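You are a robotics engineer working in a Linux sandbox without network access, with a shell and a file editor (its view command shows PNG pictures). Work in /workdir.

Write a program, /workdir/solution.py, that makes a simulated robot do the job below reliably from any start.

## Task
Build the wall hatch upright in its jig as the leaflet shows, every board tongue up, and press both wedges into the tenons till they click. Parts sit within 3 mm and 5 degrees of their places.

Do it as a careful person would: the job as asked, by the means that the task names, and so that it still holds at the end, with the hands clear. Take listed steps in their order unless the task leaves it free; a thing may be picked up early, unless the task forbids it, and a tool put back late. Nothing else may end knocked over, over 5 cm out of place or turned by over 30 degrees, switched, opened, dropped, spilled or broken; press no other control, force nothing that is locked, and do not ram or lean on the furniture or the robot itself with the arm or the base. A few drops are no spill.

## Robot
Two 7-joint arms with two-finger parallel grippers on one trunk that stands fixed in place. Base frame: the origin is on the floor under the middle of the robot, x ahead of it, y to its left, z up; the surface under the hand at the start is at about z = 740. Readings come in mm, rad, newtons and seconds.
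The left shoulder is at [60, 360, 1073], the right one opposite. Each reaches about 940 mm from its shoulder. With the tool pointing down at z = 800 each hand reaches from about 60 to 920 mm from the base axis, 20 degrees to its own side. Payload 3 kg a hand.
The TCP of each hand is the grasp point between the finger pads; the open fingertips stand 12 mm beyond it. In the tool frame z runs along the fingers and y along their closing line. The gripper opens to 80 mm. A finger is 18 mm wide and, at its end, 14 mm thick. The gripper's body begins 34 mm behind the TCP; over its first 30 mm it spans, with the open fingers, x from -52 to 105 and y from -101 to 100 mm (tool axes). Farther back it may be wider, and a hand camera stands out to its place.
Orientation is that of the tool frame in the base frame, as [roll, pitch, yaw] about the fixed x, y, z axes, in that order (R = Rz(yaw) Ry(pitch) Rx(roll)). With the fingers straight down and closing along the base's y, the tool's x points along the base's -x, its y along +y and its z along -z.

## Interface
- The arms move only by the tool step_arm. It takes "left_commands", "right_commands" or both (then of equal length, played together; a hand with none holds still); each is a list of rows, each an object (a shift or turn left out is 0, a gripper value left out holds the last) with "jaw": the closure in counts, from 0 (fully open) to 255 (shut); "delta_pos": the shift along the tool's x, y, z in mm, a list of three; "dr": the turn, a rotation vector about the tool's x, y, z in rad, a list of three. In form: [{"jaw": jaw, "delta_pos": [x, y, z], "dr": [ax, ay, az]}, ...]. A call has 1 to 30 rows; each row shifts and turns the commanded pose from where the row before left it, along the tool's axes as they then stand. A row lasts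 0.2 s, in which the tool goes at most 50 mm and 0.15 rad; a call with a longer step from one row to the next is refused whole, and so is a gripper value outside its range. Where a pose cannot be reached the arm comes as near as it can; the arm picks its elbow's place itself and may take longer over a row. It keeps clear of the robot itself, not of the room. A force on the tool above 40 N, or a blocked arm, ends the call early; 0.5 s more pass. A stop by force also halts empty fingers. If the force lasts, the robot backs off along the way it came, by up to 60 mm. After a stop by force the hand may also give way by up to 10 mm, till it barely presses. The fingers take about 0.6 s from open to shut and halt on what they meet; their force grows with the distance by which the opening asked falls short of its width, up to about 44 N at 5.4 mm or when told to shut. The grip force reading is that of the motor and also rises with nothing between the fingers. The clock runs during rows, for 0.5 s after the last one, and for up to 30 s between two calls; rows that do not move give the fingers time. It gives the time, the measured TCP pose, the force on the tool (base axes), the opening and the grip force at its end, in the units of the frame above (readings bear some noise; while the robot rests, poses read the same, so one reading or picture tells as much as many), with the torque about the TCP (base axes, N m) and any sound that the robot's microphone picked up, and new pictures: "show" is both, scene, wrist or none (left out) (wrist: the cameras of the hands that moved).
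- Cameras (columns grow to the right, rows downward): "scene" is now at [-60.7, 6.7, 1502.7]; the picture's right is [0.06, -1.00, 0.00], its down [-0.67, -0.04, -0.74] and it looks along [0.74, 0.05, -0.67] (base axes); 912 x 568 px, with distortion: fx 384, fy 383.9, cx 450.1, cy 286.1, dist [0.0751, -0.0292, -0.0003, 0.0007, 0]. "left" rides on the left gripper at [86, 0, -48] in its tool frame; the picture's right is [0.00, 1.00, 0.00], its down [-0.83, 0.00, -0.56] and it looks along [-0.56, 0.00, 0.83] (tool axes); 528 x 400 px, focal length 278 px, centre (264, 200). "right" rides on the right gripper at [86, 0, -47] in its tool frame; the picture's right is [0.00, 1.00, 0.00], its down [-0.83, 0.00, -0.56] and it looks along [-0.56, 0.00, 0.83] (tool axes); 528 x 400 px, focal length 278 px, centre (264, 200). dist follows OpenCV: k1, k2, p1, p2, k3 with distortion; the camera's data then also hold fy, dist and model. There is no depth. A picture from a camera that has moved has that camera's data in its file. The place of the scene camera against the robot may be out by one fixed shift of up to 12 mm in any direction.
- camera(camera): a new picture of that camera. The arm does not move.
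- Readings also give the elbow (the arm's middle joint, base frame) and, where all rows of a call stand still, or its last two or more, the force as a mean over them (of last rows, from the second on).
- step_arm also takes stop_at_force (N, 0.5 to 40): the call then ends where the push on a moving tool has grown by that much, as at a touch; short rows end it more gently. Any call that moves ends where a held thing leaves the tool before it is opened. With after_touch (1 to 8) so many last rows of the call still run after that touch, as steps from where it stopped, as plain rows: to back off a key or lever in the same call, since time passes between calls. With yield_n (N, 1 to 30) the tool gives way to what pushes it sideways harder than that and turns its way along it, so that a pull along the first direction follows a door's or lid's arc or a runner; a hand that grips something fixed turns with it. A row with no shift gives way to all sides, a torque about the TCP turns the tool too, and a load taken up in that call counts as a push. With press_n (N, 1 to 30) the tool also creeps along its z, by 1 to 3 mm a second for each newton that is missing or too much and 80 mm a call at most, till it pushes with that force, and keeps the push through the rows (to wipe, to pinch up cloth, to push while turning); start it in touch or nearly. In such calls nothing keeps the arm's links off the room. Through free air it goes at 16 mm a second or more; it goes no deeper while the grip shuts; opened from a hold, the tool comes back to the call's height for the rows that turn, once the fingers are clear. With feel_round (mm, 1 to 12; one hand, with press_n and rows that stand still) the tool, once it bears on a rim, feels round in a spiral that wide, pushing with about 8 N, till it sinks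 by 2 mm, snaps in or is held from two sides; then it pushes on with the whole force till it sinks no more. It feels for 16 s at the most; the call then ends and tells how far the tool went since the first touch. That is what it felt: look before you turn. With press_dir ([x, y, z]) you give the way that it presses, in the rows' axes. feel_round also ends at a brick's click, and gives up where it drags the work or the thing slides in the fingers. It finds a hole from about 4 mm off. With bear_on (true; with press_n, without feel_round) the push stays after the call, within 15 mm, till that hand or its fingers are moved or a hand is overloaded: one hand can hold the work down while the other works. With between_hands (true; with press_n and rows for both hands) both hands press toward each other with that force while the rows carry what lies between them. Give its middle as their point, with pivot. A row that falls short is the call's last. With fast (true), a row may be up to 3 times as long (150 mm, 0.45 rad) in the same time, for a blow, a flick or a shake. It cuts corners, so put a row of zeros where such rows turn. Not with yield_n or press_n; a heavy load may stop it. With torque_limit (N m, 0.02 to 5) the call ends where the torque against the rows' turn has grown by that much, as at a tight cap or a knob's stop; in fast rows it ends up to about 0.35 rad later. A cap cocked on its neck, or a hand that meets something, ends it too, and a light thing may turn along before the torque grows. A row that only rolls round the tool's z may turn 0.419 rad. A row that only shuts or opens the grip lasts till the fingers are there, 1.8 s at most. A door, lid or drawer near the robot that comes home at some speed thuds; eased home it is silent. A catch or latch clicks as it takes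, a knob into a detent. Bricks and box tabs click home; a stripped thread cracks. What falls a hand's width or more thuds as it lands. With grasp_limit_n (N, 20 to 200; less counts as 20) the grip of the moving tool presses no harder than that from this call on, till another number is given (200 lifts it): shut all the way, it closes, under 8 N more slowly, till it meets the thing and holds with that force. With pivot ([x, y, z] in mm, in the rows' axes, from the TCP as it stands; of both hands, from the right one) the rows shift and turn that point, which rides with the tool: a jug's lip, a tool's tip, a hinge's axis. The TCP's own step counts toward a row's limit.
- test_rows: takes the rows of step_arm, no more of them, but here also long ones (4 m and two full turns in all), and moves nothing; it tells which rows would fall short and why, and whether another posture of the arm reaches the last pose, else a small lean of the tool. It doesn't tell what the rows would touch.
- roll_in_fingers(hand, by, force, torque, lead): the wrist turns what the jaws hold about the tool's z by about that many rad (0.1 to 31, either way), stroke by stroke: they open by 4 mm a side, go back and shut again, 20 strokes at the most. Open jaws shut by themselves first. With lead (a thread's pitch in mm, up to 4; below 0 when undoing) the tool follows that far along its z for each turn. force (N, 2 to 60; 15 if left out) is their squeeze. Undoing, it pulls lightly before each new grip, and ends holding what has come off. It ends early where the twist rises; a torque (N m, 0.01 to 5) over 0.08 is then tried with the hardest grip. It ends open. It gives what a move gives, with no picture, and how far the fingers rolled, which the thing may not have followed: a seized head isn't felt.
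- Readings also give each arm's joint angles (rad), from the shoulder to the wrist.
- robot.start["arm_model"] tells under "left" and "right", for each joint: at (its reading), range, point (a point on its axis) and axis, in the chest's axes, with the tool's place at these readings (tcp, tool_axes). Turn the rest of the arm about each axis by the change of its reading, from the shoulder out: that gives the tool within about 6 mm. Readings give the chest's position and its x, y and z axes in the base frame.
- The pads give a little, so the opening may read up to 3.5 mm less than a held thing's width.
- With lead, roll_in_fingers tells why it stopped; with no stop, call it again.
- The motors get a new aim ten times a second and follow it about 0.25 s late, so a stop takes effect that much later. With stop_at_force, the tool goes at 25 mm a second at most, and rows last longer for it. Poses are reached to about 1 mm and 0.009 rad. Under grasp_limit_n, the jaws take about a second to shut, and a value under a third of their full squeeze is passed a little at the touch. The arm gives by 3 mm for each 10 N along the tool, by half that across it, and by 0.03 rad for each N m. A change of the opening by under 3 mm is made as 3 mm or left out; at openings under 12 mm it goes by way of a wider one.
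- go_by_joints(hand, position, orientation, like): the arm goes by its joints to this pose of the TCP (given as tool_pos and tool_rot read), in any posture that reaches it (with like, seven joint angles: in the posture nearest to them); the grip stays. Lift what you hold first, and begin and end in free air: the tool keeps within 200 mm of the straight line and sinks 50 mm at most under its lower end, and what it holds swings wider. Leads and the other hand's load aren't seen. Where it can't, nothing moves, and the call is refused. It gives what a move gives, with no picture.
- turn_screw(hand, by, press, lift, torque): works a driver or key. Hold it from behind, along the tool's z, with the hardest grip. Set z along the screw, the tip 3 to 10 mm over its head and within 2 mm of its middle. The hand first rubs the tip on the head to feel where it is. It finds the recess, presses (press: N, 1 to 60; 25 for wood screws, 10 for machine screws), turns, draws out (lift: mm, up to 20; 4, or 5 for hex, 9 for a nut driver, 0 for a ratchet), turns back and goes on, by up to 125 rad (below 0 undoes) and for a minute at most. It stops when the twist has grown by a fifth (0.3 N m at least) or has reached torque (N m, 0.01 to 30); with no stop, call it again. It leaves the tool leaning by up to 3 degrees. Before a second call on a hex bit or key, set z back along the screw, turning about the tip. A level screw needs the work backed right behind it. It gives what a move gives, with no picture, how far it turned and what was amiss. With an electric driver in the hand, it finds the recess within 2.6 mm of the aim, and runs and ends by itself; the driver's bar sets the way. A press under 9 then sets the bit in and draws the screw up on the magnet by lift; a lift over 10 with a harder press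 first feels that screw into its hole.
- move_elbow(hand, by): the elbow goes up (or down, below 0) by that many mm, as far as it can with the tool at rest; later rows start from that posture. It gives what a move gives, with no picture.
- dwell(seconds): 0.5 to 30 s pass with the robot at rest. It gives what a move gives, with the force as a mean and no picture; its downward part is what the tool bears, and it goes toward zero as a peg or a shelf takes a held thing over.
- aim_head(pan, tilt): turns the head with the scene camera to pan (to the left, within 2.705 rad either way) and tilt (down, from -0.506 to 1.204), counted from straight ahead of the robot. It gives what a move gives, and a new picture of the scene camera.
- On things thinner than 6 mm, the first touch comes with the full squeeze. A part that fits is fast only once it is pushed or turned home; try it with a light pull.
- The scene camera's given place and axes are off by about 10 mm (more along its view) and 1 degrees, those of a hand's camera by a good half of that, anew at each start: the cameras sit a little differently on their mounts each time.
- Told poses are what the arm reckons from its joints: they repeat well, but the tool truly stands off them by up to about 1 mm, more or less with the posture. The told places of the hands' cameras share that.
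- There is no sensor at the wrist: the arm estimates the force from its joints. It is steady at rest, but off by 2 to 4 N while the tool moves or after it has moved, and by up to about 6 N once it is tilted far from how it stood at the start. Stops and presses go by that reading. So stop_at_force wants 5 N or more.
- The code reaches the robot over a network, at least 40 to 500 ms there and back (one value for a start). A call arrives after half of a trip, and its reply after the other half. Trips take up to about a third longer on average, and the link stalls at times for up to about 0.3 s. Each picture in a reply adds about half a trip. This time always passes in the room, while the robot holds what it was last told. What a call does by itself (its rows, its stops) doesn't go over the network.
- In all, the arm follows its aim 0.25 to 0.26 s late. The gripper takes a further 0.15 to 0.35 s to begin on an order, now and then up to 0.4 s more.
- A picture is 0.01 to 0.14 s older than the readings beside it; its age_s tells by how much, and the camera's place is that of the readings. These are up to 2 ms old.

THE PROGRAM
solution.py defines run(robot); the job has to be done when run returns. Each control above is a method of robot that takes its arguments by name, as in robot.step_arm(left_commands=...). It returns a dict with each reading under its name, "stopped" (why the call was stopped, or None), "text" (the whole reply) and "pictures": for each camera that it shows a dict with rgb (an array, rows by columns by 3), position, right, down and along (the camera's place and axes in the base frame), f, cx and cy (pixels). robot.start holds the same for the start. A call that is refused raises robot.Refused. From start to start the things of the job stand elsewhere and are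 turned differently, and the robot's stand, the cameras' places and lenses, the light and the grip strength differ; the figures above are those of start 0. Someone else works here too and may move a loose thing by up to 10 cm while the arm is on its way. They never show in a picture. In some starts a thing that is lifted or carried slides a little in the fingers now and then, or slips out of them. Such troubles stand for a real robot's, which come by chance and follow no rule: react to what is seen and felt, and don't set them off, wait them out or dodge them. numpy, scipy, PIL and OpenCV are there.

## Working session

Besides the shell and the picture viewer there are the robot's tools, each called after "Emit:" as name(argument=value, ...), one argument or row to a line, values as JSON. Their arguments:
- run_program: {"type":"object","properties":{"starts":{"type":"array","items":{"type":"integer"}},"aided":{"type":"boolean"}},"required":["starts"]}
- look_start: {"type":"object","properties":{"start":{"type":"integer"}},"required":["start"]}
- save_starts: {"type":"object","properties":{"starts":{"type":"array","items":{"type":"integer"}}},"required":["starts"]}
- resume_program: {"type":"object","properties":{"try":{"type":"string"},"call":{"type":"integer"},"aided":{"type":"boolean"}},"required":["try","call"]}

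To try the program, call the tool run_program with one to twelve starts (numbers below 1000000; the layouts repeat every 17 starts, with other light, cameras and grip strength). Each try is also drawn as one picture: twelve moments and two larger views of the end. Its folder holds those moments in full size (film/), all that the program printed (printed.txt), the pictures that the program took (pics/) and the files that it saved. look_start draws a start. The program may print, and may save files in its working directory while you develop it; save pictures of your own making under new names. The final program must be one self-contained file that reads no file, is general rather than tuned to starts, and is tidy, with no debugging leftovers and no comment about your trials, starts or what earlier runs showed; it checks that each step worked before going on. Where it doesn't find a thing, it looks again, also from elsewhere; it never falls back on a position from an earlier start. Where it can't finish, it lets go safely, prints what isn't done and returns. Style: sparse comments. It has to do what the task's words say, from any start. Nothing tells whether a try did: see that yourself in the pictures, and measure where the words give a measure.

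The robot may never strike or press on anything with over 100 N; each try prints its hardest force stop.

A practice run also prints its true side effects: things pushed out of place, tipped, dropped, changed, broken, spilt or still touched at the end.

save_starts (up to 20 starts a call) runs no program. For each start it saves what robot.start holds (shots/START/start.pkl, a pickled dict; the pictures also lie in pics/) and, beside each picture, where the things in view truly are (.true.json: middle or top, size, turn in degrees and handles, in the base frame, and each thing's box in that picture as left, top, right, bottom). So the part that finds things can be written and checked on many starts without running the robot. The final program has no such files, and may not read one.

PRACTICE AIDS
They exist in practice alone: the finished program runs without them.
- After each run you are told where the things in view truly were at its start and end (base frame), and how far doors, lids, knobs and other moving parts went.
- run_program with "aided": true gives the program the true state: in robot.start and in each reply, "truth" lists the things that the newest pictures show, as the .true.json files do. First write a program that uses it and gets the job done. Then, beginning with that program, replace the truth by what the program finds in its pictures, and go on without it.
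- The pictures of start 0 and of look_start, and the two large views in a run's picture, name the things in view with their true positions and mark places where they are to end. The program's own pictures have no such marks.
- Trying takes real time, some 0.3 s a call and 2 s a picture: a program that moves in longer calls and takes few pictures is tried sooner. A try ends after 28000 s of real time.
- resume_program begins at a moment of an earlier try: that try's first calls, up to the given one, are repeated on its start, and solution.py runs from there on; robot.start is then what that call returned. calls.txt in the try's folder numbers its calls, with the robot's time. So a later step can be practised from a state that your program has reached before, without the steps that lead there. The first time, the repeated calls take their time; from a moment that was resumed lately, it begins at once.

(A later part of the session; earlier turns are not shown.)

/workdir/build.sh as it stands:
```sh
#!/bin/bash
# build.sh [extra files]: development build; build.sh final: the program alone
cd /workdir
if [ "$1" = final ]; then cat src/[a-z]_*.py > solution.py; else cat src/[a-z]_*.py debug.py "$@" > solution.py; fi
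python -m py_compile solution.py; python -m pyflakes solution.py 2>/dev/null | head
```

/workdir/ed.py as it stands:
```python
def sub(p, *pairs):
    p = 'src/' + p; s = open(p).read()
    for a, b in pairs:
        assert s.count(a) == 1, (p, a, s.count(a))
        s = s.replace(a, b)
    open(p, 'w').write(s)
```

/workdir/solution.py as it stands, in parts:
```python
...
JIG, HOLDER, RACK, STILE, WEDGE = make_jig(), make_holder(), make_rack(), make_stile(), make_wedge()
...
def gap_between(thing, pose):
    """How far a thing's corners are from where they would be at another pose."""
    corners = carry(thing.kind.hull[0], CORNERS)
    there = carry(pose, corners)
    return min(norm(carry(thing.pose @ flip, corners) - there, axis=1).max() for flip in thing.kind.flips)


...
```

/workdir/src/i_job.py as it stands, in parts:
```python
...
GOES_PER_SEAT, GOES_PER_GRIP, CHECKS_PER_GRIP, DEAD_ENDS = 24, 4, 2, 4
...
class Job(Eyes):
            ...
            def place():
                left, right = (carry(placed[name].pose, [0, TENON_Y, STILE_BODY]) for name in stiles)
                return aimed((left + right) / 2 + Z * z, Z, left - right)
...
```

```bash
cd /workdir; cat src/i_job.py
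```

```text
# ---------------------------------------------------------------- the job

ENTRY, BLOCKED, SEATED, PRESSED_HOME = 12, 22, 2.0, 3.0
GOES_PER_SEAT, GOES_PER_GRIP, CHECKS_PER_GRIP, DEAD_ENDS = 24, 4, 2, 4


def level(pose, like):
    """The pose's place and long axis, upright and heading as the other pose."""
    return aimed(pose[:3, 3], Z, pose[:3, 1] * np.sign(pose[:3, 1] @ like[:3, 1]))


class Job(Eyes):
    def __init__(self, robot):
        super().__init__(robot)
        self.steps, self.silent_wedges = list(self.leaflet()), []
        self.fumbles = self.dead_ends = 0

    def leaflet(self):
        """The leaflet's steps; the seats within one may be filled in any order."""
        placed, stiles = self.placed, ['left stile', 'right stile']

        def on_rail(side):
            offset = shift(0, side * (MORTISE_Y + TENON_Y), RAIL_HEIGHT) @ turn(Z, 90 + 90 * side)
            return lambda: level(placed['bottom rail'].pose, self.jig.pose) @ offset

        def between_stiles(z):
            def place():
                left, right = (carry(placed[name].pose, [0, TENON_Y, STILE_BODY]) for name in stiles)
                return aimed((left + right) / 2 + Z * z, Z, left - right)
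            return place

        def in_tenon(name):
            return lambda: level(placed[name].pose @ shift(0, TENON_Y, STILE_BODY + HEAD - 20), self.jig.pose)

        yield [Seat('bottom rail', TONGUED_RAIL, lambda: self.jig.pose, JIG_WALL, ['jig'])]
        yield [Seat(name, STILE, on_rail(side), FOOT, ['bottom rail', 'jig']) for name, side in zip(stiles, (1, -1))]
        for n, kind in enumerate([PALE_BOARD] * 4 + [SLOTTED_BOARD, PALE_BOARD]):
            depth, falls = STILE_BODY - n * BOARD_HEIGHT, (0, 20, 40) if n < 3 else (0,)
            yield [Seat(f'board {n + 1}', kind, between_stiles(-depth), depth, stiles, (-40, 0, 1), falls)]
        yield [Seat('top rail', GROOVED_RAIL, between_stiles(0), HEAD, stiles)]
        yield [Seat(name.replace('stile', 'wedge'), WEDGE, in_tenon(name), 20, [name, 'top rail'], falls=(0, 6))
               for name in stiles]

    def supports(self, seat):
        return [self.placed.get(name, self.jig) for name in seat.supports]

    def clicked(self):
        return any(sound in arm.heard for arm in self.arms for sound in ('snap', 'click'))

    def listen_anew(self):
        for arm in self.arms:
            arm.heard = ''

    def pick(self, seats):
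        """Takes a part for the seats, first of all one that lies against the work; gives the arm that holds it."""
        parts, work = self.loose(seats[0].kind), boxes_of([self.jig, *self.placed.values()])
        parts = [part for part in parts if clearance(part.boxes, work) < 10] or parts
        for squeeze in (0, 4)[:1 + self.setbacks % 2]:
            if self.fumbles < 3 and (plan := self.plan_pick(parts, seats, 1.0 + self.fumbles - squeeze)):
                return self.grasp(*plan, SLACK - squeeze)
        self.fumbles = 0
        if plan := self.plan_nudge(parts, seats):
            self.nudge(*plan)
            raise Lost(plan[0])
        self.dead_ends += 1
        if self.dead_ends == DEAD_ENDS:
            raise Unfinishable(f'the {parts[0].kind.name} is out of reach')
        raise Lost(parts[0])

    def grasp(self, part, arm, i, tilt, q, slack):
        grip, width, above = part.kind.grips[i], part.kind.widths[i], shift(0, 0, self.lift_for(part))
        self.travel(arm, q, above @ tilted(part.pose @ grip, tilt))
        arm.jaws(width + abs(tilt) / 2 + slack)
        self.check_pick(arm, part)
        tool = tilted(part.pose @ grip, tilt)
        arm.slide(above @ tool, stride=15)
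        arm.slide(tool, stop_at_force=12)
        self.fumbles += 1
        if norm((arm.pose - tool)[:3, 3]) < 3:
            arm.jaws(0)
            if -3.5 < arm.width - width < 2 + abs(tilt) / 2:
                arm.hold(part, grip)
                self.listen_anew()
                self.lift(arm, above @ tool)
                self.fumbles = 0
                return arm
            arm.jaws(width + abs(tilt) / 2 + slack)
        arm.slide(above @ tool)
        raise Lost(part)

    def lift(self, arm, top):
        """Lifts the load; from the edge of the arm's reach it is also drawn in, where there is room."""
        clear, drawn_in = shift(0, 0, 18) @ arm.aim, shift(-min(arm.load.middle[0] - self.jig.middle[0], 100)) @ top
        gaps = clearance(np.array([clear, *line(clear, drawn_in, 6)])[:, None] @ arm.on_tool, self.obstacles(arm.load))
        if (top - drawn_in)[0, 3] > 40 and gaps.min() > 4:
            arm.slide(clear, stride=9)
            top = drawn_in
        arm.slide(top, stride=12)

    def nudge(self, part, pose, press, on_top):
        """Pushes or drags a part over the bench with the fingertips."""
        arm, q, path = press
        arm.jaws(0)
        self.travel(arm, q, path[0])
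        if not on_top:
            if arm.lower(path[2, 2, 3], 9) < 2 and arm.slide(path[-2], stop_at_force=12):
                part.pose = pose
        elif arm.lower(path[2, 2, 3] - 10, 9, stride=2) > 1:
            guard = {'stop_at_force': 22} if part.kind is WEDGE else {}
            arm.bear_down((path[-2] - path[2])[:3, 3], 8, **guard)
            part.pose = pose
        arm.slide(shift(0, 0, HOVER) @ arm.aim)

    def put_down(self, arm):
        tool, q = self.plan_rest(arm)
        self.travel(arm, q, shift(0, 0, HOVER) @ tool)
        arm.lower(tool[2, 3] - 4, 8, stride=2)
        arm.load = None
        arm.jaws(arm.width + SLACK)
        arm.slide(shift(0, 0, HOVER) @ tool)

    def hand_over(self, giver, seats):
        part, taker = giver.load, giver.other
        pose, i, q_giver, q_taker = self.plan_handover(giver, seats)
        grip, width, back = part.kind.grips[i], part.kind.widths[i], shift(0, 0, -HOVER)
        self.travel(giver, q_giver, pose @ giver.grip)
        self.travel(taker, q_taker, pose @ grip @ back)
        taker.jaws(width + SLACK + 6)
        if not self.measure(giver, stay=True) or gap_between(part, pose) > 15:
            taker.slide(taker.aim @ back, stop_at_force=10)
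            return
        tool = part.pose @ grip
        taker.slide(tool @ back, stride=15)
        if taker.slide(tool, stop_at_force=12):
            taker.jaws(0)
            if abs(taker.width - width) < 3:
                taker.hold(part, inv(part.pose) @ taker.pose)
                giver.load = None
                giver.jaws(giver.width + SLACK + 6)
                giver.slide(giver.aim @ back)
                return
            taker.jaws(width + SLACK + 6)
        taker.slide(tool @ back)

    def insert(self, arm, seat, q, flip, fall):
        part, staging = arm.load, seat.path(flip, fall)[0]
        self.travel(arm, q, staging @ arm.grip)
        body = arm.boxes(arm.q, arm.on_tool, arm.pose)
        way = [body] + [frame(Z * z - seat.staging) @ body for z in (0, -seat.depth / 2, -seat.depth)]
        made_out = self.measure(arm, self.supports(seat), 0.8, np.concatenate(way))
        if not made_out or gap_between(part, staging) > (4 if part.kind is WEDGE else 8):
            return
        staging, goal = seat.path(flip, fall)[0] @ arm.grip, seat.place() @ flip @ arm.grip
        above = shift(0, 0, seat.depth + 4) @ goal
        arm.slide(staging, stride=10)
        width = arm.width
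        try:
            entered = arm.slide(above, stop_at_force=10) and self.enter(arm, seat, goal[2, 3], fall)
            slid_in_to_its_tongue = arm.width < width / 2
            if not entered and not slid_in_to_its_tongue:
                arm.slide(shift(0, 0, above[2, 3] - arm.aim[2, 3]) @ arm.aim, stride=10)
                arm.slide(staging)
                if self.clicked() and WEDGE in self.missing():  # the missing wedge was in this tenon
                    self.things.append(Thing(WEDGE, seat.place()))
                    self.accept(seat, self.things[-1])
                return
            arm.load, part.pose = None, seat.place() @ flip
            arm.jaws(arm.width + SLACK + 3)
        finally:
            if not arm.load:
                arm.slide(way_out(arm.aim, above[2, 3] - arm.aim[2, 3]))
        self.confirm(seat, part, arm.other)

    def enter(self, arm, seat, bottom, fall):
        """Takes the load down into its seat, feeling for the way where it is caught; tells whether to let it go."""
        part, entered = arm.load, bottom + seat.depth - ENTRY
        if arm.lower(entered, 9) > 3:
            arm.feel_in()
            if arm.lower(entered, 9) > 3:
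                return False
        if part.kind is WEDGE and self.clicked():
            return True
        if len(part.kind.marks) > 1 or fall:
            expected = carry(part.pose, part.kind.marks)
            if not self.measure(arm, self.supports(seat), stay=True):
                return False
            slip = carry(part.pose, part.kind.marks) - expected
            if slip[:, 2].max() > 5 or part.kind is WEDGE and norm(slip) > 4:
                return False
        if arm.lower(bottom + (fall or -3), 16) + fall > min(BLOCKED + fall, seat.depth - ENTRY + 3):
            return False
        if part.kind is WEDGE and not fall and not self.clicked():
            arm.lower(bottom - 12, 30, stride=1)
        return True

    def confirm(self, seat, part, observer):
        """Checks that a part sits in its seat, and presses it home where it stands proud. A wedge has to click."""
        seat.checks += 1
        for attempt in range(5):
            if part.kind is WEDGE and self.clicked():
                return self.accept(seat, part)
            made_out = self.locate_seated(part, self.supports(seat), observer, 1 + bool(attempt))
            heights = seat.heights(part)
            if not seat.holds(part):
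                raise Lost(part)
            if part.kind is not WEDGE and heights.max() < (SEATED if attempt < 2 else PRESSED_HOME):
                return self.accept(seat, part)
            if 0 < attempt < 4:
                observer = self.press_home(part, part.kind.marks[heights.argmax()], heights.max()) or observer
        if seat.checks < CHECKS_PER_GRIP or not made_out or heights.max() >= SEATED:
            raise Lost(part)
        self.silent_wedges.append(seat.name)  # pulling it out again could lift the hatch
        return self.accept(seat, part)

    def accept(self, seat, part):
        """Books a part as placed; the joints tell where the placed parts are better than the last pictures."""
        self.placed[seat.name], self.setbacks, self.dead_ends = part, 0, 0
        self.listen_anew()
        for filled in (seat for step in self.steps for seat in step if seat.name in self.placed):
            self.placed[filled.name].pose = filled.home(self.placed[filled.name])

    def press_home(self, part, mark, proud):
        """Presses a part down with shut fingertips, as near to a mark as they get; gives the hand that stayed free."""
        end = part.kind.middle * Z + mark * Y
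        points = np.linspace(end * [1, 0.9, 1], part.kind.middle, 5) if len(part.kind.marks) > 1 else end[None]
        if press := self.plan_press(part, carry(part.pose, points), -proud * Z):
            arm, q, path = press
            arm.jaws(0)
            self.travel(arm, q, path[0])
            met = arm.lower(path[-2, 2, 3] - 12, 30 if part.kind is WEDGE else 18, stride=2) > 3
            arm.slide(path[0])
            if not met and not self.clicked():
                raise Lost(part)
            return arm.other
        return None

    def advance(self, seats):
        """One go at getting a part nearer to one of the seats."""
        arm = next((arm for arm in self.arms if arm.load), None)
        if not arm:
            if self.missing():
                self.search(seats)
            for seat, part in itertools.product(seats, self.loose(seats[0].kind)):
                if seat.holds(part) and seat.checks < CHECKS_PER_GRIP:
                    return self.confirm(seat, part, self.arms[int(part.middle[1] < 0)])
            arm = self.pick(seats)
            for seat in seats:
                seat.checks = 0
        part, arm.goes = arm.load, arm.goes + 1
        if arm.goes > GOES_PER_GRIP:
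            self.put_down(arm)
            raise Lost(part)
        if not self.measure(arm):
            raise Trouble(f'can not make out the {part.kind.name} in the {arm.name} hand')
        options = [(seat, *self.rate_placings(arm, part, seat, arm.grip[None], [arm.width])) for seat in seats]
        seat, costs, starts, ways = min(options, key=lambda option: option[1][0])
        if np.isfinite(costs[0]):
            return self.insert(arm, seat, starts[0], *ways[0])
        return self.hand_over(arm, seats)

    def forget(self, part, seats):
        """Gives up a part's place. A wedge lost at a tenon is first taken to be in it, which a press will tell."""
        self.last_seen = part.middle
        for seat in seats:
            if part.kind is seat.kind is WEDGE and seat.checks < CHECKS_PER_GRIP and gap_between(part, seat.place()) < 50:
                part.pose = seat.home(part)
                return
        self.things.remove(part)

    def fill(self, step):
        """Keeps at one step of the leaflet until its seats are filled."""
        reason = 'it does not go in'
        for go in itertools.count():
            seats = [seat for seat in step if seat.name not in self.placed]
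            if not seats:
                return
            if go == GOES_PER_SEAT * len(step):
                raise Unfinishable(f'gave up on the {seats[0].name}: {reason}')
            try:
                self.advance(seats)
            except Trouble as trouble:
                reason = trouble
                self.setbacks += 1
                if isinstance(trouble, Lost):
                    self.forget(trouble.thing, seats)

    def let_go(self):
        """Puts down what the hands still hold and takes them clear."""
        for arm in self.arms:
            with contextlib.suppress(Trouble):
                if arm.load:
                    self.put_down(arm)
        for arm in self.arms:
            with contextlib.suppress(Trouble):
                self.park(arm)


def run(robot):
    job = Job(robot)
    try:
        job.survey()
        for step in job.steps:
            job.fill(step)
    except (Trouble, Unfinishable, robot.Refused) as reason:
        undone = [seat.name for step in job.steps for seat in step if seat.name not in job.placed]
        print(f'Stopped, {reason}. Not done: {", ".join(undone)}.')
    else:
        if job.silent_wedges:
            print(f'The hatch is built. Not done: no click from the {" or the ".join(job.silent_wedges)}.')
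        else:
            print('The hatch is built and both wedges have clicked.')
    job.let_go()
```

```bash
cd /workdir; cat debug.py; echo ------; cat torture3.py; echo ------; cat torture2.py; echo -----; cat mkresume.py; ls runs | tail -20
```

```text
# ======== development harness (not part of the final program)
import sys, pickle, builtins, time, traceback
_log = open('log.txt', 'w', buffering=1)
np.set_printoptions(precision=2, suppress=True, linewidth=250)
def log(*a): builtins.print(*a, file=_log)
def print(*a): log(*a); builtins.print(*a)
def six(T): return np.r_[T[:3, 3], np.degrees(rotation_vector(T[:3, :3]))].round(1)
class D: calls = 0; job = None; truth = None; truths = {}; clock = 0; events = []; t0 = time.process_time()
def brief(x):
    if isinstance(x, Thing): return f'{x.kind.name}{x.middle.round(1)}'
    if isinstance(x, (Arm, Seat, Kind)): return x.name
    if isinstance(x, Evidence): return 'E(%d %.2f %.2f %.2f)' % x
    if isinstance(x, np.ndarray): return str(x[:3, 3].round(1)) if x.shape == (4, 4) else str(x.round(1)) if x.size < 4 else '.'
    if isinstance(x, (list, tuple)): return '[' + ' '.join(brief(y) for y in x[:4]) + (f' ..{len(x)}]' if len(x) > 4 else ']')
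    if isinstance(x, float): return '%.1f' % x
    return str(x) if isinstance(x, (int, np.integer, str, bool, type(None))) else '.'
def traced(cls, name, after=False):
    f = getattr(cls, name); static = isinstance(cls.__dict__.get(name), staticmethod)
    def g(*a, **k):
        head = name + ' ' + ' '.join(brief(x) for x in (*a[0 if static or cls is Arm else 1:], *k.values()))
        if not after: log('>', D.calls, head)
        try: r = f(*a, **k)
        except Exception as e:
            if not getattr(e, 'told', 0):
                e.told = 1; log('!!', D.calls, name, type(e).__name__, e); D.events.append(f'{D.calls}:{name}:{e}')
                if not isinstance(e, (Trouble, Unfinishable)): log(traceback.format_exc())
            raise
        if after: log('=', D.calls, head, '->', brief(r))
        return r
    setattr(cls, name, staticmethod(g) if static else g)
for n in 'survey calibrate search look_round grasp nudge put_down hand_over insert confirm press_home check_pick locate_seated let_go'.split(): traced(Job, n)
traced(Job, 'enter', True); traced(Arm, 'lower', True); traced(Planner, 'plan_pick', True); traced(Planner, 'plan_nudge', True)
_feel = Arm.feel_in
def feel_in(self): D.events.append(f'{D.calls}:feel {self.load.kind.name}'); _feel(self)
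Arm.feel_in = feel_in
_measure = Job.measure
def measure(self, arm, *a, **k):
    log('>', D.calls, 'measure', arm.name, brief(a[:2]), k); g = arm.grip; t = time.process_time()
    try: ok = _measure(self, arm, *a, **k)
    except Trouble as e:
        if not getattr(e, 'told', 0): e.told = 1; log('!!', e); D.events.append(f'{D.calls}:measure:{e}')
        raise
    if not ok: log('!!', D.calls, 'not made out'); D.events.append(f'{D.calls}:not made out {arm.load.kind.name}'); return ok
    if norm(rotation_vector((inv(arm.grip) @ g)[:3, :3])) > 2: D.events.append(f'{D.calls}:FLIP')
    log('  in hand change', six(inv(arm.grip) @ g), brief(arm.load), '%.1fs' % (time.process_time() - t))
    for t in D.truth or []:
        if norm(arm.load.middle - t['centre']) < 15: log('   truth', t['name'], t['centre'], t['yaw'], t['tilt'])
    return ok
Job.measure = measure
_evidence = evidence
def evidence(views, thing, others):
    r = _evidence(views, thing, others)
    if sys._getframe(1).f_code.co_name not in ('<lambda>', '<dictcomp>') and not (sys._getframe(1).f_code.co_name == 'find_part' and r.speaks_against): log('   ', len(views), 'views', brief(thing), brief(r))
    return r
_accept = Job.accept
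def accept(self, seat, part):
    log('PLACED', seat.name, six(inv(seat.home(part)) @ part.pose), 'cpu %.0f' % (time.process_time() - D.t0)); _accept(self, seat, part)
Job.accept = accept
_fm = Job.find_missing
def find_missing(self, views, *a):
    old = list(self.things); _fm(self, views, *a)
    for t in self.things:
        if t not in old and len(old) > 8:
            near = min(D.truths.values(), key=lambda u: norm(t.middle - u['centre']), default=None)
            log('  FOUND', brief(t), 'span', unit(t.span).round(2), 'up', t.pose[2, :3].round(2), near and (near['name'], near['centre'], near['yaw'], near['tilt']))
    if self.missing(): log('  still missing', [k.name for k in self.missing()], [(u['name'], u['centre'], u['yaw'], u['tilt']) for u in D.truths.values() if all(norm(t.middle - u['centre']) > 8 for t in self.things)])
Job.find_missing = find_missing
_nudge = Job.nudge
def nudge(self, part, pose, press, on_top):
    way = (press[2][-2] - press[2][2])[:3, 3]; D.events.append(f"{D.calls}:{on_top and 'drag' or 'push'}")
    log('  NUDGE', on_top, 'from', part.middle.round(), unit(part.span).round(2), 'press', press[2][2][:3, 3].round(), press[2][2][:3, 2].round(2), 'way', way.round(), 'to', carry(pose, part.kind.middle).round(), unit(Thing(part.kind, pose).span).round(2)); _nudge(self, part, pose, press, on_top)
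Job.nudge = nudge
_search = Job.search
def search(self, seats): D.truths = {}; return _search(self, seats)
Job.search = search
class Spy:
    def __init__(s, robot): s.robot, s.start, s.Refused = robot, robot.start, robot.Refused
    def __getattr__(s, name):
        def f(**k):
            SABOTAGE(s, name, k)
            try: r = getattr(s.robot, name)(**k)
            except s.Refused as e: log('REFUSED', name, e); raise
            D.calls += 1; D.clock = r.get('clock', D.clock)
            odd = {a: b for a, b in r.items() if a not in s.start and 'mean' not in a and 'allow' not in a and a != 'truth'}
            if name == 'camera':
                D.truth = r.get('truth'); J = D.job; D.truths.update({tuple(u['centre']): u for u in D.truth or []})
                p = dict(r['pictures'][k['camera']]); p['rgb'] = cv2.imencode('.png', p['rgb'])[1]
                pickle.dump(dict(cam=k['camera'], picture=p, truth=D.truth, things=[(t.kind.name, t.pose) for t in J.things], front=J.front, sides=J.sides, table=J.table, unexplored=J.unexplored, placed={n: J.things.index(t) for n, t in J.placed.items()},
                    arms={a.name: dict(q=a.q, pose=a.pose, width=a.width, mount=a.mount, tint=a.bench_tint, load=J.things.index(a.load) if a.load else None) for a in J.arms}),
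                    open('%03d_%s.pkl' % (D.calls, k['camera']), 'wb'))
                log('     ', D.calls, 'shot', k['camera'])
            else:
                h = k.get('hand') or ('left' if 'left_commands' in k else 'right')
                log('     ', D.calls, r['clock'], h[0], name[:4], r[h + '_tool_pos'], 'w', r[h + '_width'], r[h + '_wrist_force'], np.array(r[h + '_joint angles']), str(odd or '')[:260])
                if name == 'go_by_joints' and r['stopped'] and 'left the tool' not in r['stopped']: D.events.append(f'{D.calls}:BUMP {r["stopped"][:40]}')
            return r
        return f
_init = Job.__init__
def init(self, robot): D.job = self; _init(self, robot)
Job.__init__ = init
_run = run
def SABOTAGE(spy, name, k): pass
def run(robot):
    try: _run(Spy(robot))
    finally: print('calls', D.calls, 'clock', D.clock, 'cpu %.0f' % (time.process_time() - D.t0), '; '.join(e.replace('lost track of a', 'lost')[:50] for e in D.events[:24]))
------

# ======== forced doubts about seated parts, to practise the recovery
class T: rng = None; done = set(); seat = None; drop = False
_enter2 = Job.enter
def enter2(self, arm, seat, bottom, fall):
    T.seat = seat
    T.drop = seat.name not in T.done and (seat.name == 'board 6' or T.rng.random() < 0.15)
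    try: return _enter2(self, arm, seat, bottom, fall)
    finally: T.drop = False
Job.enter = enter2
_ls2 = Job.locate_seated
def ls2(self, part, supports, observer, looks):
    if T.seat and T.seat.name not in T.done and T.rng.random() < 0.1:
        T.done.add(T.seat.name); log('DROP', D.calls, 'blind', T.seat.name); D.events.append(f'{D.calls}:BLIND {T.seat.name}'); raise Lost(part)
    return _ls2(self, part, supports, observer, looks)
Job.locate_seated = ls2
def SABOTAGE(spy, name, k):
    if T.rng is None: T.rng = np.random.default_rng(int(abs(np.sum(spy.start['left_tool_pos'])) * 1000))
    if not (T.drop and name == 'step_arm' and k.get('stop_at_force') == 16): return
    T.drop = False; T.done.add(T.seat.name); arm = next(a for a in D.job.arms if a.load); r = spy.robot
    r.step_arm(**{arm.name + '_commands': [{'jaw': round(255 * (1 - (arm.width + 7) / 80))}, {}, {}]})
    reply = r.step_arm(**{arm.name + '_commands': [{'jaw': 255}]})
    log('DROP', D.calls, brief(arm.load)); D.events.append(f'{D.calls}:DROP {T.seat.name}'); arm.read(reply); arm.aim = arm.pose
    arm.take_in(reply)
------

# ======== forced doubts about seated parts, to practise the recovery
class T: rng = None; done = set(); seat = None; drop = False
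_enter2 = Job.enter
def enter2(self, arm, seat, bottom, fall):
    T.seat = seat
    T.drop = seat.name not in T.done and 'board' in seat.name and T.rng.random() < 0.3
    try: return _enter2(self, arm, seat, bottom, fall)
    finally: T.drop = False
Job.enter = enter2
_ls2 = Job.locate_seated
def ls2(self, part, supports, observer, looks):
    if T.seat.name not in T.done and T.rng.random() < (0.9 if T.seat.name == 'board 4' else 0.3):
        T.done.add(T.seat.name); log('DROP', D.calls, 'blind', T.seat.name); D.events.append(f'{D.calls}:BLIND {T.seat.name}'); raise Lost(part)
    return _ls2(self, part, supports, observer, looks)
Job.locate_seated = ls2
def SABOTAGE(spy, name, k):
    if T.rng is None: T.rng = np.random.default_rng(int(abs(np.sum(spy.start['left_tool_pos'])) * 1000))
    if not (T.drop and name == 'step_arm' and k.get('stop_at_force') == 16): return
    T.drop = False; T.done.add(T.seat.name); arm = next(a for a in D.job.arms if a.load); r = spy.robot
    r.step_arm(**{arm.name + '_commands': [{'jaw': round(255 * (1 - (arm.width + 7) / 80))}, {}, {}]})
    reply = r.step_arm(**{arm.name + '_commands': [{'jaw': 255}]})
    log('DROP', D.calls, brief(arm.load)); D.events.append(f'{D.calls}:DROP {T.seat.name}'); arm.read(reply); arm.aim = arm.pose
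    arm.take_in(reply)
-----
#!/usr/bin/env python
# mkresume.py RUN CALL: writes resume.py, which restores the job as it was at that camera call
import sys,pickle,glob,zlib,base64,re,numpy as np
run,n=sys.argv[1],int(sys.argv[2]); start=int(re.search(r'start(\d+)',run)[1])
d=pickle.load(open(glob.glob(f'runs/{run}/{n:03d}_*.pkl')[0],'rb')); d.pop('picture'); d.pop('truth')
s=pickle.load(open(f'shots/{start}/start.pkl','rb'))
for p in s['pictures'].values(): p['rgb']=np.zeros_like(p['rgb'])
blob=base64.b64encode(zlib.compress(pickle.dumps((s,d)))).decode()
open('resume.py','w').write(f'''
import zlib, base64
START, STATE = pickle.loads(zlib.decompress(base64.b64decode("{blob}")))
_spy_init = Spy.__init__
def spy_init(s, robot): _spy_init(s, robot); s.start = START; D.calls = {n}
Spy.__init__ = spy_init
def survey(J):
    d = STATE; names = {{k.name: k for k in [JIG, HOLDER, RACK, *PARTS]}}
    J.things = [Thing(names[n], p) for n, p in d['things']]; J.jig = J.things[0]; J.searching = False
    J.last_seen = np.array(d['arms'][d['cam']]['pose'][:3, 3] * [1, 1, 0] + [100, 0, 750])
    for k in ('front', 'table', 'unexplored', 'sides'): setattr(J, k, d[k])
    J.placed.update({{n: J.things[i] for n, i in d['placed'].items()}})
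    reply = J.robot.dwell(seconds=0.5)
    for a in J.arms:
        s = d['arms'][a.name]; a.read(reply); a.aim, a.mount, a.bench_tint = a.pose, s['mount'], s['tint']
        if s['load'] is not None: a.hold(J.things[s['load']], inv(J.things[s['load']].pose) @ a.pose)
Job.survey = survey
''')
clock=None
for l in open(f'runs/{run}/log.txt'):
    w=l.split()
    if len(w)>2 and w[0].isdigit() and w[1]!='views':
        if w[1]!='shot': clock,k=float(w[1]),int(w[0])
        if int(w[0])==n: break
rows=[l.split() for l in open(f'runs/{run}/calls.txt')]
i=min(range(len(rows)),key=lambda i:abs(float(rows[i][1])-clock)+(rows[i][3]=='camera'))
print('resume at',rows[i+n-k])
032_start6016
033_start104
033_start106
033_start108
033_start110
033_start113
033_start115
033_start116
033_start5004
034_start106
035_start106
036_start106
037_start106
038_start106
039_start110
039_start111
039_start113
039_start117
039_start118
039_start5004
```

```bash
cd /workdir; cat src/h_eyes.py; cat src/g_move.py
```

```text
# ---------------------------------------------------------------- looking

CALIBRATION = ((0, 80, (0,)), (55, 42, (0,)), (0, 55, (180,)), (0, 75, (90, 270)), (-25, 45, (0,)))
AROUND = ((0, 82, (0, 180)), (-35, 55, (0, 180)), (0, 48, (0, 180)), (55, 55, (0, 180)))
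SLIDE_IN_FINGERS = (4, 0.5, 3), (0.8, 2.5, 0.8)
ARM_ERROR = 1.2, 0.15
PLAY_IN_JIG = (0.4, 0.6, 0.3), (0.05, 0.1, 0.14)
PLAY_IN_SEAT = (0.8, 0.8, 2), (1.2, 0.6, 0.6)


class Eyes(Mover):
    """Finds the things on the bench and keeps track of them."""

    def __init__(self, robot):
        super().__init__(robot)
        self.robot, self.jig, self.last_seen = robot, None, None

    def look(self, arm, target, distance, sides):
        return [arm.shoot() for swing, rise, rolls in sides
                if self.post(arm, self.viewpoints(arm, target, [(distance, swing, rise, roll) for roll in rolls]))]

    def spot_jig(self):
        for pan in (0, 0.5, -0.5):
            picture = self.robot.aim_head(pan=pan, tilt=0.75)['pictures']['scene']
            lens = np.array([[picture['f'], 0, picture['cx']], [0, picture['f'], picture['cy']], [0, 0, 1]])
            straight = cv2.undistort(picture['rgb'], lens, np.array(picture.get('dist', [0] * 5), float))
            view = View({**picture, 'rgb': straight}, told_pose(picture), HAND[:0])
            view.bench_tint = bench_tint(view, self.table)
            if jig := find_fixture([view], JIG, [], self.table):
                return jig
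        raise Trouble('the jig is nowhere to be seen')

    def calibrate(self, arm):
        """Works out where the jig stands and how the arm's camera really sits, from several views of the jig."""
        views, tools = [], []
        for distance, side in itertools.product((320, 280, 360), CALIBRATION):
            for view in self.look(arm, self.jig.middle, distance, [side]):
                views.append(view)
                tools.append(arm.pose)
            if len(views) < 4 or side is not CALIBRATION[-1]:
                continue
            arm.bench_tint = bench_tint(views[0], self.table)
            for view, tool in zip(views, tools):
                view.pose, view.bench_tint = tool @ arm.mount, arm.bench_tint
            if jig := find_fixture(views, JIG, [], self.table):
                doubts = [Doubt(((6, 6, 1), (0, 0, 2)), (jig, jig.pose)),
                          Doubt((7, 0.6), *((view, view.pose) for view in views))]
                fit(views, [jig], doubts + [Doubt((0.5, 0.1), pair) for pair in zip(views, tools)], [])
                if evidence(views, jig, []).convinces:
                    mount = np.mean([inv(tool) @ view.pose for view, tool in zip(views, tools)], 0)
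                    arm.mount = aimed(mount[:3, 3], mount[:3, 2], mount[:3, 1])
                    self.jig.pose = jig.pose
                    return views
        raise Trouble(f'the {arm.name} camera does not make out the jig')

    def survey(self):
        for arm in self.arms:
            self.park(arm)
        self.jig = self.spot_jig()
        self.things.append(self.jig)
        views = []
        for arm in self.arms:
            views += self.calibrate(arm)
            views += self.look(arm, self.jig.middle + 320 * arm.side * Y, 380, AROUND)
            self.park(arm)
        self.table = self.jig.boxes[0, 2, 3] - JIG.size[2] / 2
        for kind in NESTS:
            if fixture := find_fixture(views, kind, self.things, self.table):
                fit(views, [fixture], [Doubt(((3, 3, 0.3), (0, 0, 1.5)), (fixture, fixture.pose))], self.things)
                self.things.append(fixture)
        self.find_missing(views)
        self.map_bench(views)
        self.unseen, self.last_seen = [], self.jig.middle

    def map_bench(self, views):
        """Finds the bench's front edge, and fences off whatever is not plain bench behind the jig."""
        grid = bench_grid(self.table)
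        free = (from_above(views, PALE, self.table)[0] > 1) | (depth_in(grid + 5 * Z, boxes_of(self.things)) > -25)
        free = cv2.medianBlur(np.uint8(free), 15) > 0
        x, y = grid[:, 0, 0], grid[0, :, 1]
        self.front = np.median(x[free.argmax(0)][free.any(0)]) + 40
        self.sides = np.percentile(y[np.nonzero(free[x < self.jig.middle[0]])[1]], (10, 90))
        backs = np.where(free | (x < self.jig.middle[0] + 100)[:, None], x[-1], x[:, None]).min(0)
        self.unexplored = [box((backs[n].min(), 1400), (y[n[0]], y[n[-1]] + CELL), (0, self.table + 280))
                           for n in np.array_split(np.arange(len(y)), 16)]

    def find_missing(self, views, seats=()):
        """Looks for the missing parts in the places made for them, then anywhere on the bench."""
        for seat in seats:
            if seat.kind in self.missing() and not any(seat.holds(part) for part in self.loose(seat.kind)):
                thing = Thing(seat.kind, seat.place())
                fit(views, [thing], [Doubt(PLAY_IN_SEAT, (thing, thing.pose))], self.things, tries=6)
                if (tops_stack(views, thing, self.things) if thing.kind in BOARDS
                        else evidence(views, thing, self.things).proves(thing.kind)):
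                    self.things.append(thing)
        places = [(kinds, t.pose @ pose) for t in self.things for kinds, pose in NESTS.get(t.kind, ())]
        guesses = {Thing(kinds[0], pose): kinds for kinds, pose in places if set(kinds) & set(self.missing())}
        guesses = {guess: kinds for guess, kinds in guesses.items()
                   if all(norm(t.middle - guess.middle) > 10 for t in self.things)}
        for guess, kinds in guesses.items():
            others = self.things + [other for other in guesses if other is not guess]
            readings = [identify(views, Thing(kind, guess.pose), [kind], others)
                        for kind in kinds if kind in self.missing()]
            self.things += [thing for thing in readings if evidence(views, thing, others).proves(thing.kind)][:1]
        region = box((self.front - 50, 1150), 750, (self.table - 5, self.table + 340))
        while self.missing() and (thing := find_part(views, list(self.missing()), self.things, self.bench, region)):
            self.things.append(thing)

    def look_round(self, spot, distance):
        """Pictures of a spot from sides as different as can be had."""
        around, views = spot + 0.2 * distance * CORNERS * [1, 1, 0], []
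        arms = [arm for arm in self.arms if (spot - self.jig.middle)[1] * arm.side > -160]

        def worth(view):
            eye = view.pose[:3, 3]
            novelty = min([0.7] + [norm(eye - other.pose[:3, 3]) / distance for other in views])
            shown = view.shows(around, boxes_of(self.placed.values())).mean()
            return 2 * novelty + shown + (eye - spot)[2] / distance / 2

        for arm in arms:
            outlooks = [(distance, RANDOM.uniform(-70, 130), RANDOM.uniform(35, 88),
                         RANDOM.choice([0, 0, 90, 180, 270])) for _ in range(200)]
            found = [(arm.view_from(tool, 80), cost, q, tool) for cost, q, tool in self.viewpoints(arm, spot, outlooks)]
            for _ in range(5 - len(arms)):
                options = [(0.1 * (cost + norm(q - arm.q)) - worth(view), q, tool) for view, cost, q, tool in found]
                if self.post(arm, options):
                    views.append(arm.shoot())
        return views

    def review(self, views):
        """Corrects the places of the loose parts, and forgets those that are gone."""
        for part in self.loose():
            before = part.pose
            refit(views, part, self.things)
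            verdict = evidence(views, part, self.things)
            if verdict.refutes:
                self.things.remove(part)
            elif not verdict.convinces:
                part.pose = before

    def search(self, seats):
        """Looks for the missing parts, outward from where one was last seen; in full if the seats can't do without."""
        middle, kind = self.jig.middle, seats[0].kind
        near = np.clip(self.last_seen, middle - [150, 500, 0], middle + [120, 500, 0])
        far = [(middle + [x, y, 0], 350) for x in (-100, 120) for y in range(-450, 451, 300)]
        close = [(middle + [x, y, 0], 210) for x in (-120, 30, 150) for y in range(-490, 491, 140)]
        looks = sorted(far + close, key=lambda look: norm(look[0] - near) + (look[1] < 300) * 400 * (kind is not WEDGE))
        seated = [Thing(kind, shift(0, 0, 15) @ seat.place()) for seat in seats]
        first = [(near, 330), (near, 220), *((thing.middle, 150 + kind.size.max() / 2) for thing in seated)]
        self.unseen = [self.clutter, *boxes_of(seated)]
        try:
            for count, (spot, distance) in enumerate(first + looks, 1):
                views = self.look_round(spot, distance)
                if len(views) > 1:
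                    self.review(views)
                    self.find_missing(views, seats)
                if not self.missing() or count >= len(first) and self.loose(kind):
                    return
        finally:
            self.unseen = []
        raise Unfinishable(f'can not find the {kind.name}')

    def check_pick(self, arm, part):
        view, turns = arm.shoot(), np.array([0.6, 0.6, 1]) * (0.7 + 80 / part.kind.size.max())
        fit([view], [part], [Doubt(((2, 2, 0.8), turns), (part, frame(part.middle)))], self.things, tries=12)
        if not evidence([view], part, self.things)._replace(short_edges=np.nan).convinces:
            raise Lost(part)

    def watch(self, observer, part, references, doubts, views, tolerance, keep_clear=HAND[:0], at_least=0):
        """Adds views until they should tell well enough where a part's marks are against the nearest references."""
        marks = carry(part.pose, part.kind.marks)
        things = [part] + [t for t in references if t in self.things]
        nearest = [max(things[1:], key=lambda t: depth_in(mark, t.boxes), default=references[0]) for mark in marks]
        G = np.concatenate([motion(mark[None], part, doubts) - motion(mark[None], other, doubts)
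                            for mark, other in zip(marks, nearest)])

        def spread(*more):
            H = np.eye(G.shape[2]) + sum(information(view, things, doubts, self.things) for view in more) + known
            return np.sqrt((G @ inv(H) * G).sum((1, 2)).max())

        def in_sight(view):
            share = view.shows(around, boxes_of(t for t in self.things if t not in things)).mean()
            return share - norm(view.pose[:3, 3] - marks.mean(0)) / 1000

        around = (marks[:, None] + 15 * CORNERS).reshape(-1, 3)
        for count in range(max(2, at_least)):
            known = sum(information(view, things, doubts, self.things) for view in views)
            if count >= at_least and spread() < tolerance:
                return
            options = []
            if clearance(observer.body, keep_clear) > 20:
                from_here = observer.view_from(observer.pose, observer.width)
                options.append((max(spread(from_here) / tolerance, 0.8) - 0.1, None, None))
            if not options or options[0][0] > 0.9 or count or at_least > 1:
                outlooks = [(130 + RANDOM.uniform(0, 18) ** 2, RANDOM.uniform(-50, 90), RANDOM.uniform(10, 75),
                             RANDOM.choice([0, 0, 0, 90, 180, 270])) for _ in range(300)]
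                found = [(observer.view_from(tool, 80), cost, q, tool)
                         for cost, q, tool in self.viewpoints(observer, marks.mean(0) - 10 * Z, outlooks, keep_clear)]
                found.sort(key=lambda option: 0.03 * option[1] - in_sight(option[0]) + RANDOM.uniform(0, 0.3))
                options = options[:not count] + [(max(spread(view) / tolerance, 0.8) + 0.03 * cost, q, tool)
                                                 for view, cost, q, tool in found[:30]]
            if self.post(observer, options):
                views.append(observer.shoot())

    def play_of(self, supports, *riders):
        """The doubts about placed parts: the whole has play in the jig, and each part in its joints."""
        parts = [t for t in supports if t is not self.jig]
        whole = Doubt(PLAY_IN_JIG, *((t, self.jig.pose) for t in (*parts, *riders)))
        return [whole] + [Doubt(leeway(t.kind, 0.25), (t, t.pose)) for t in parts if t.kind is not TONGUED_RAIL]

    def measure(self, arm, supports=(), tolerance=2.8, keep_clear=None, stay=False):
        """Finds how the load sits in the hand and against its supports; tells whether it was made out.

        With stay, the other hand looks from where it is.
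        """
        part, own = arm.load, arm.shoot()
        views = [own, arm.other.shoot()] if stay else [own]
        keep_clear = arm.body if keep_clear is None else keep_clear
        doubts = [Doubt(SLIDE_IN_FINGERS, (part, arm.pose)), Doubt(ARM_ERROR, (part, arm.pose), (own, arm.pose)),
                  *self.play_of(supports)]
        for attempt in range(1 if stay else 3):
            if not stay:
                self.watch(arm.other, part, supports or [own], doubts, views, tolerance, keep_clear, 2 * bool(attempt))
            before = {owner: owner.pose for owner in (*supports, *views)}
            readings = []
            for pose in self.poses_in_hand(arm, views):
                for owner in before:
                    owner.pose = before[owner]
                part.pose = pose
                fit(views, [part, *supports], doubts + [wobble(view) for view in views], self.things)
                verdict = evidence(views, part, self.things)
                readings.append((verdict.odds - 15 * bool(readings), verdict, {t: t.pose for t in (part, *supports)}))
                if verdict.convinces and not verdict.short_edges < 0.42:
                    break
            _, verdict, poses = max(readings, key=lambda reading: reading[0])
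            for owner, pose in (before | poses if verdict.convinces else before).items():
                owner.pose = pose
            if verdict.convinces:
                if supports and not stay:
                    self.check_way_round(views, part, verdict)
                arm.grip = inv(part.pose) @ arm.pose
                return True
        part.pose = arm.pose @ inv(arm.grip)
        return False

    def check_way_round(self, views, part, verdict):
        """Corrects a part's pose if it looks clearly more like one that is turned over."""
        others = [t for t in self.things if t is not part]
        best = identify(views, part, [part.kind], others)
        if gap_between(best, part.pose) > 10 and evidence(views, best, others).merit > 1.15 * verdict.merit + 10:
            part.pose = best.pose
        elif part.kind is STILE:
            upside_down = Thing(STILE, part.pose @ shift(0, 0, STILE_BODY) @ turn(Y, 180))
            if telling_odds(views, upside_down, part, others) > telling_odds(views, part, upside_down, others) + 20:
                part.pose = upside_down.pose

    def poses_in_hand(self, arm, views):
        """Yields the expected pose of the load, then others that the pictures suggest."""
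        yield arm.pose @ inv(arm.grip)
        known = [t for t in self.things if t is not arm.load]
        clues = [Clues(view, arm.load.kind.colour, known) for view in views]
        for angles, shifts in ((range(-10, 11), range(-9, 10, 3)), (range(-80, 81, 2), (0,))):
            slips = np.array([turn(Y, a) @ shift(x, 0, z) for a in angles for x in shifts for z in range(-9, 10, 3)])
            yield from best_guesses(clues, arm.load.kind, arm.pose @ slips @ inv(arm.grip), count=2)

    def locate_seated(self, part, supports, observer, looks):
        """Measures a part that was let go in its seat; tells whether it was made out, which a wedge need not be."""
        doubts = [Doubt(((0.6, 0.6, 4), (1.2, 0.6, 0.6)), (part, part.pose @ frame(part.kind.marks.mean(0))))]
        doubts += self.play_of(supports, part)
        views, expected = [], part.pose
        for attempt in range(2):
            self.watch(observer, part, supports, doubts, views, 1.3, observer.other.body, looks + attempt)
            part.pose = expected
            fit(views, [part, *supports], doubts + [wobble(view) for view in views], self.things)
            if (tops_stack(views, part, self.things) if part.kind in BOARDS
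                    else evidence(views, part, self.things).convinces):
                return True
        if part.kind is not WEDGE or evidence(views, part, self.things).refutes:
            raise Lost(part)
        part.pose = expected
        return False

class Mover(Planner):
    """Carries out planned moves."""

    def travel(self, arm, q, pose):
        self.make_room(arm, q)
        route = self.plan_route(arm, q)
        if route is None and not arm.other.load:
            self.park(arm.other)
            route = self.plan_route(arm, q)
        if route is None:
            raise Trouble(f'no free way for the {arm.name} arm')
        stops = []
        for a, b in itertools.pairwise(route):
            legs = int(np.ceil((abs(b - a) * [1, 1, 1, 1, 0.6, 0.6, 0.4]).max() / 0.8))
            stops += list(np.linspace(a, b, 1 + legs)[1:])
        for stop in stops[:-1]:
            arm.swing(stop, arm.reach(stop))
        arm.swing(q, pose)

    def make_room(self, arm, q):
        if not arm.other.load and clearance(arm.boxes(q, arm.on_tool), arm.other.body, 60) < 35:
            self.park(arm.other)

    def park(self, arm):
        pose = aimed((self.front - 110, 430 * arm.side, self.table + 330), -Z, Y)
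        if norm(arm.pose - pose) > 5:
            costs, starts = self.rate(arm, pose[None, None], arm.on_tool, self.obstacles(arm.load))
            if np.isfinite(costs[0]) and self.plan_route(arm, starts[0]) is not None:
                self.travel(arm, starts[0], pose)

    def viewpoints(self, arm, target, outlooks, keep_clear=HAND[:0]):
        """The reachable ones of some camera poses, as (cost, posture, tool pose).

        An outlook is (distance, swing, rise, roll); the swing counts from the target's near side toward the arm's.
        """
        tools = []
        for distance, swing, rise, roll in outlooks:
            way = carry(turn(Z, -swing * arm.side) @ turn(Y, rise), -X)
            tools.append(aimed(target + distance * way, -way, -Z) @ turn(Z, roll) @ inv(arm.mount))
        fixed = np.concatenate([self.obstacles(), keep_clear])
        costs, starts = self.rate(arm, np.array(tools)[:, None], hand_boxes(80), fixed, 20, 40)
        return [option for option in zip(costs, starts, tools) if np.isfinite(option[0])]

    def post(self, arm, options):
        """Takes an empty hand to the best viewpoint that there is a way to; tells whether it got there."""
        for _, q, tool in sorted(options, key=lambda option: option[0])[:3]:
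            try:
                if q is not None:
                    self.travel(arm, q, tool)
                    if arm.width < 75:
                        arm.jaws(80)
                return True
            except Lost:
                raise
            except Trouble:
                continue
        return False
```

```bash
cd /workdir; python - <<'E'
from ed import sub
sub('i_job.py',("""        for seat in seats:
            if part.kind is seat.kind is WEDGE and seat.checks < CHECKS_PER_GRIP and gap_between(part, seat.place()) < 50:
""","""        for seat in (seat for seat in seats if seat.kind is part.kind is WEDGE):
            if seat.checks < CHECKS_PER_GRIP and gap_between(part, seat.place()) < 50:
"""))
E
./build.sh final; awk 'length>120' solution.py | wc -l; grep -n "PLACED\|DROP\|> [0-9]* insert\|> [0-9]* grasp" runs/039_start113/log.txt | sed -n 1,200p | tail -42; ls runs/039_start113/*.pkl | awk -F/ '{print $3}' | tr '\n' ' ' | cut -c1-3000; ls shots
```

```text
0
626:PLACED board 4 [-0.4  0.   0.1 -0.1  0.1  0.1] cpu 161
628:> 376 grasp slotted board[ 745.2 -305.1  765.5] right 103 0 . 9
652:> 393 insert right board 5 . [0. 0. 0.] 0
689:DROP 416 blind board 5
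731:PLACED board 5 [-0.3 -0.3 -0.   0.   0.1  0.1] cpu 184
733:> 445 grasp pale board[ 895.7 -306.3  764.9] right 92 15 . 9
755:> 460 insert right board 6 . [0. 0. 0.] 0
782:DROP 477 pale board[ 785.6   -0.1 1009.6]
796:PLACED board 6 [-0.2  0.   0.   0.  -0.   0. ] cpu 199
798:> 485 grasp grooved rail[740.  425.1 755.8] left 54 0 . 9
820:> 500 insert left top rail . [0. 0. 0.] 0
848:DROP 518 grooved rail[ 785.7   -1.2 1041.8]
891:> 536 insert left top rail . [0. 0. 0.] 0
915:> 550 insert left top rail . [0. 0. 0.] 0
948:PLACED top rail [-0.5  0.3 -0.4 -0.3 -0.5  0.3] cpu 232
950:> 568 grasp wedge[660.3 -25.  764. ] right 3 0 . 9
969:> 580 insert right right wedge . [0. 0. 0.] 6
1000:DROP 597 blind right wedge
1118:> 680 grasp wedge[661.3  24.5 764.7] right 3 0 . 9
1134:> 689 insert right right wedge . [0. 0. 0.] 6
1167:> 712 insert right right wedge . [0. 0. 0.] 0
1184:> 720 insert right right wedge . [0. 0. 0.] 0
1201:> 728 insert right right wedge . [0. 0. 0.] 6
1328:> 803 grasp wedge[ 723.7 -528.5  742.2] right 26 0 . 9
1344:> 812 insert right right wedge . [0. 0. 0.] 6
1370:> 829 insert right right wedge . [0. 0. 0.] 6
1395:> 845 insert right right wedge . [0. 0. 0.] 6
1525:> 923 grasp wedge[ 814.7 -449.8  741.9] right 92 0 . 9
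1541:> 932 insert right right wedge . [0. 0. 0.] 6
1565:> 947 insert right right wedge . [0. 0. 0.] 6
1878:> 1154 grasp wedge[ 674.3 -444.3  741.3] right 46 0 . 9
1895:> 1164 insert right right wedge . [0. 0. 0.] 6
1929:> 1186 insert right right wedge . [0. 0. 0.] 6
1967:> 1208 insert right right wedge . [0. 0. 0.] 6
2001:> 1230 insert right right wedge . [0. 0. 0.] 6
2132:> 1315 grasp wedge[ 706.4 -430.9  741.7] right 23 0 . 9
2148:> 1324 insert right right wedge . [0. 0. 0.] 6
4292:> 2693 grasp wedge[ 785.4 -115.7 1035.2] right 5 0 . 9
4332:> 2712 insert right right wedge . [0. 0. 0.] 6
4407:> 2748 grasp wedge[ 654.8 -436.5  742.7] right 107 0 . 9
4423:> 2757 insert right right wedge . [0. 0. 0.] 6
4829:calls 2984 clock 5454.0 cpu 1164 81:DROP bottom rail; 162:DROP right stile; 416:BLIND board 5; 416:confirm:lost slotted board; 477:DROP board 6; 518:DROP top rail; 534:not made out grooved rail; 592:feel wedge; 597:BLIND right wedge; 597:confirm:lost wedge; 863:hand_over:no way to pass the wedge to the othe; 962:hand_over:no way to pass the wedge to the othe; 963:hand_over:no way to pass the wedge to the othe; 1069:confirm:lost wedge; 1180:feel wedge; 1202:feel wedge; 1224:feel wedge; 1246:feel wedge; 1337:insert:lost wedge; 2152:confirm:lost wedge; 2532:confirm:lost wedge; 2609:drag; 2711:not made out wedge; 2724:hand_over:no way to pass the wedge to the oth
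006_left.pkl 010_left.pkl 013_left.pkl 015_left.pkl 019_left.pkl 022_left.pkl 025_left.pkl 027_left.pkl 029_left.pkl 033_right.pkl 038_right.pkl 041_right.pkl 043_right.pkl 047_right.pkl 050_right.pkl 053_right.pkl 055_right.pkl 057_right.pkl 062_left.pkl 067_left.pkl 070_left.pkl 073_right.pkl 076_right.pkl 080_left.pkl 081_right.pkl 087_right.pkl 091_right.pkl 095_left.pkl 1000_left.pkl 1003_right.pkl 1007_right.pkl 1009_right.pkl 100_left.pkl 1014_left.pkl 1016_left.pkl 1018_left.pkl 101_right.pkl 1023_right.pkl 1026_right.pkl 1029_right.pkl 1030_right.pkl 1033_right.pkl 1037_right.pkl 1045_left.pkl 1047_left.pkl 1052_left.pkl 1057_left.pkl 105_left.pkl 1065_left.pkl 1069_left.pkl 1072_left.pkl 1074_left.pkl 1079_left.pkl 107_right.pkl 1083_right.pkl 1089_right.pkl 1091_right.pkl 1097_left.pkl 1100_left.pkl 1103_left.pkl 110_right.pkl 1110_right.pkl 1114_right.pkl 1119_right.pkl 1121_left.pkl 1124_left.pkl 1127_left.pkl 1132_right.pkl 1134_right.pkl 1136_right.pkl 1140_left.pkl 1142_left.pkl 1144_left.pkl 1147_right.pkl 1149_right.pkl 1154_right.pkl 1159_right.pkl 1164_right.pkl 1168_right.pkl 1171_left.pkl 1177_left.pkl 117_right.pkl 1185_right.pkl 1186_left.pkl 1190_right.pkl 1193_left.pkl 1199_left.pkl 1207_right.pkl 1208_left.pkl 1212_right.pkl 1216_left.pkl 1221_left.pkl 1229_right.pkl 1230_left.pkl 1235_right.pkl 1238_left.pkl 123_left.pkl 1243_left.pkl 1259_right.pkl 1262_right.pkl 1264_right.pkl 1267_right.pkl 1269_right.pkl 1271_right.pkl 1273_right.pkl 1275_right.pkl 1277_left.pkl 1279_left.pkl 1282_left.pkl 1289_right.pkl 128_left.pkl 1292_right.pkl 1294_right.pkl 1299_left.pkl 129_right.pkl 1301_left.pkl 1303_left.pkl 1308_right.pkl 1310_right.pkl 1315_right.pkl 1319_right.pkl 1324_right.pkl 1327_right.pkl 1330_left.pkl 1333_left.pkl 1340_left.pkl 1345_left.pkl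 1348_left.pkl 1352_right.pkl 1354_right.pkl 1358_right.pkl 1362_left.pkl 1366_left.pkl 1370_left.pkl 1376_right.pkl 1378_right.pkl 1380_right.pkl 1382_left.pkl 1384_left.pkl 1386_left.pkl 1392_right.pkl 1394_right.pkl 1396_right.pkl 139_left.pkl 1400_left.pkl 1404_left.pkl 1406_left.pkl 140_right.pkl 1412_right.pkl 1414_right.pkl 1416_right.pkl 1419_left.pkl 1421_left.pkl 1423_left.pkl 1425_right.pkl 1430_right.pkl 1432_right.pkl 1434_right.pkl 1439_left.pkl 1441_left.pkl 1444_left.pkl 1449_right.pkl 1451_right.pkl 1454_right.pkl 1460_left.pkl 1462_left.pkl 1464_left.pkl 1468_right.pkl 146_right.pkl 1471_right.pkl 1473_right.pkl 1475_left.pkl 1478_left.pkl 1481_left.pkl 1483_right.pkl 1488_right.pkl 1490_right.pkl 1493_right.pkl 1495_right.pkl 1497_right.pkl 1499_right.pkl 1501_right.pkl 1505_right.pkl 1507_right.pkl 1509_right.pkl 1513_left.pkl 1519_left.pkl 1521_left.pkl 1530_right.pkl 1532_right.pkl 1534_right.pkl 1539_left.pkl 1541_left.pkl 1543_left.pkl 1547_right.pkl 1549_right.pkl 1553_right.pkl 155_right.pkl 1560_right.pkl 1562_right.pkl 1564_right.pkl 1566_right.pkl 1568_right.pkl 156_left.pkl 1570_right.pkl 1573_right.pkl 1575_right.pkl 1578_left.pkl 1580_left.pkl 
0
1
10
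11
12
13
14
15
16
2
3
4
5
6
7
8
9
```

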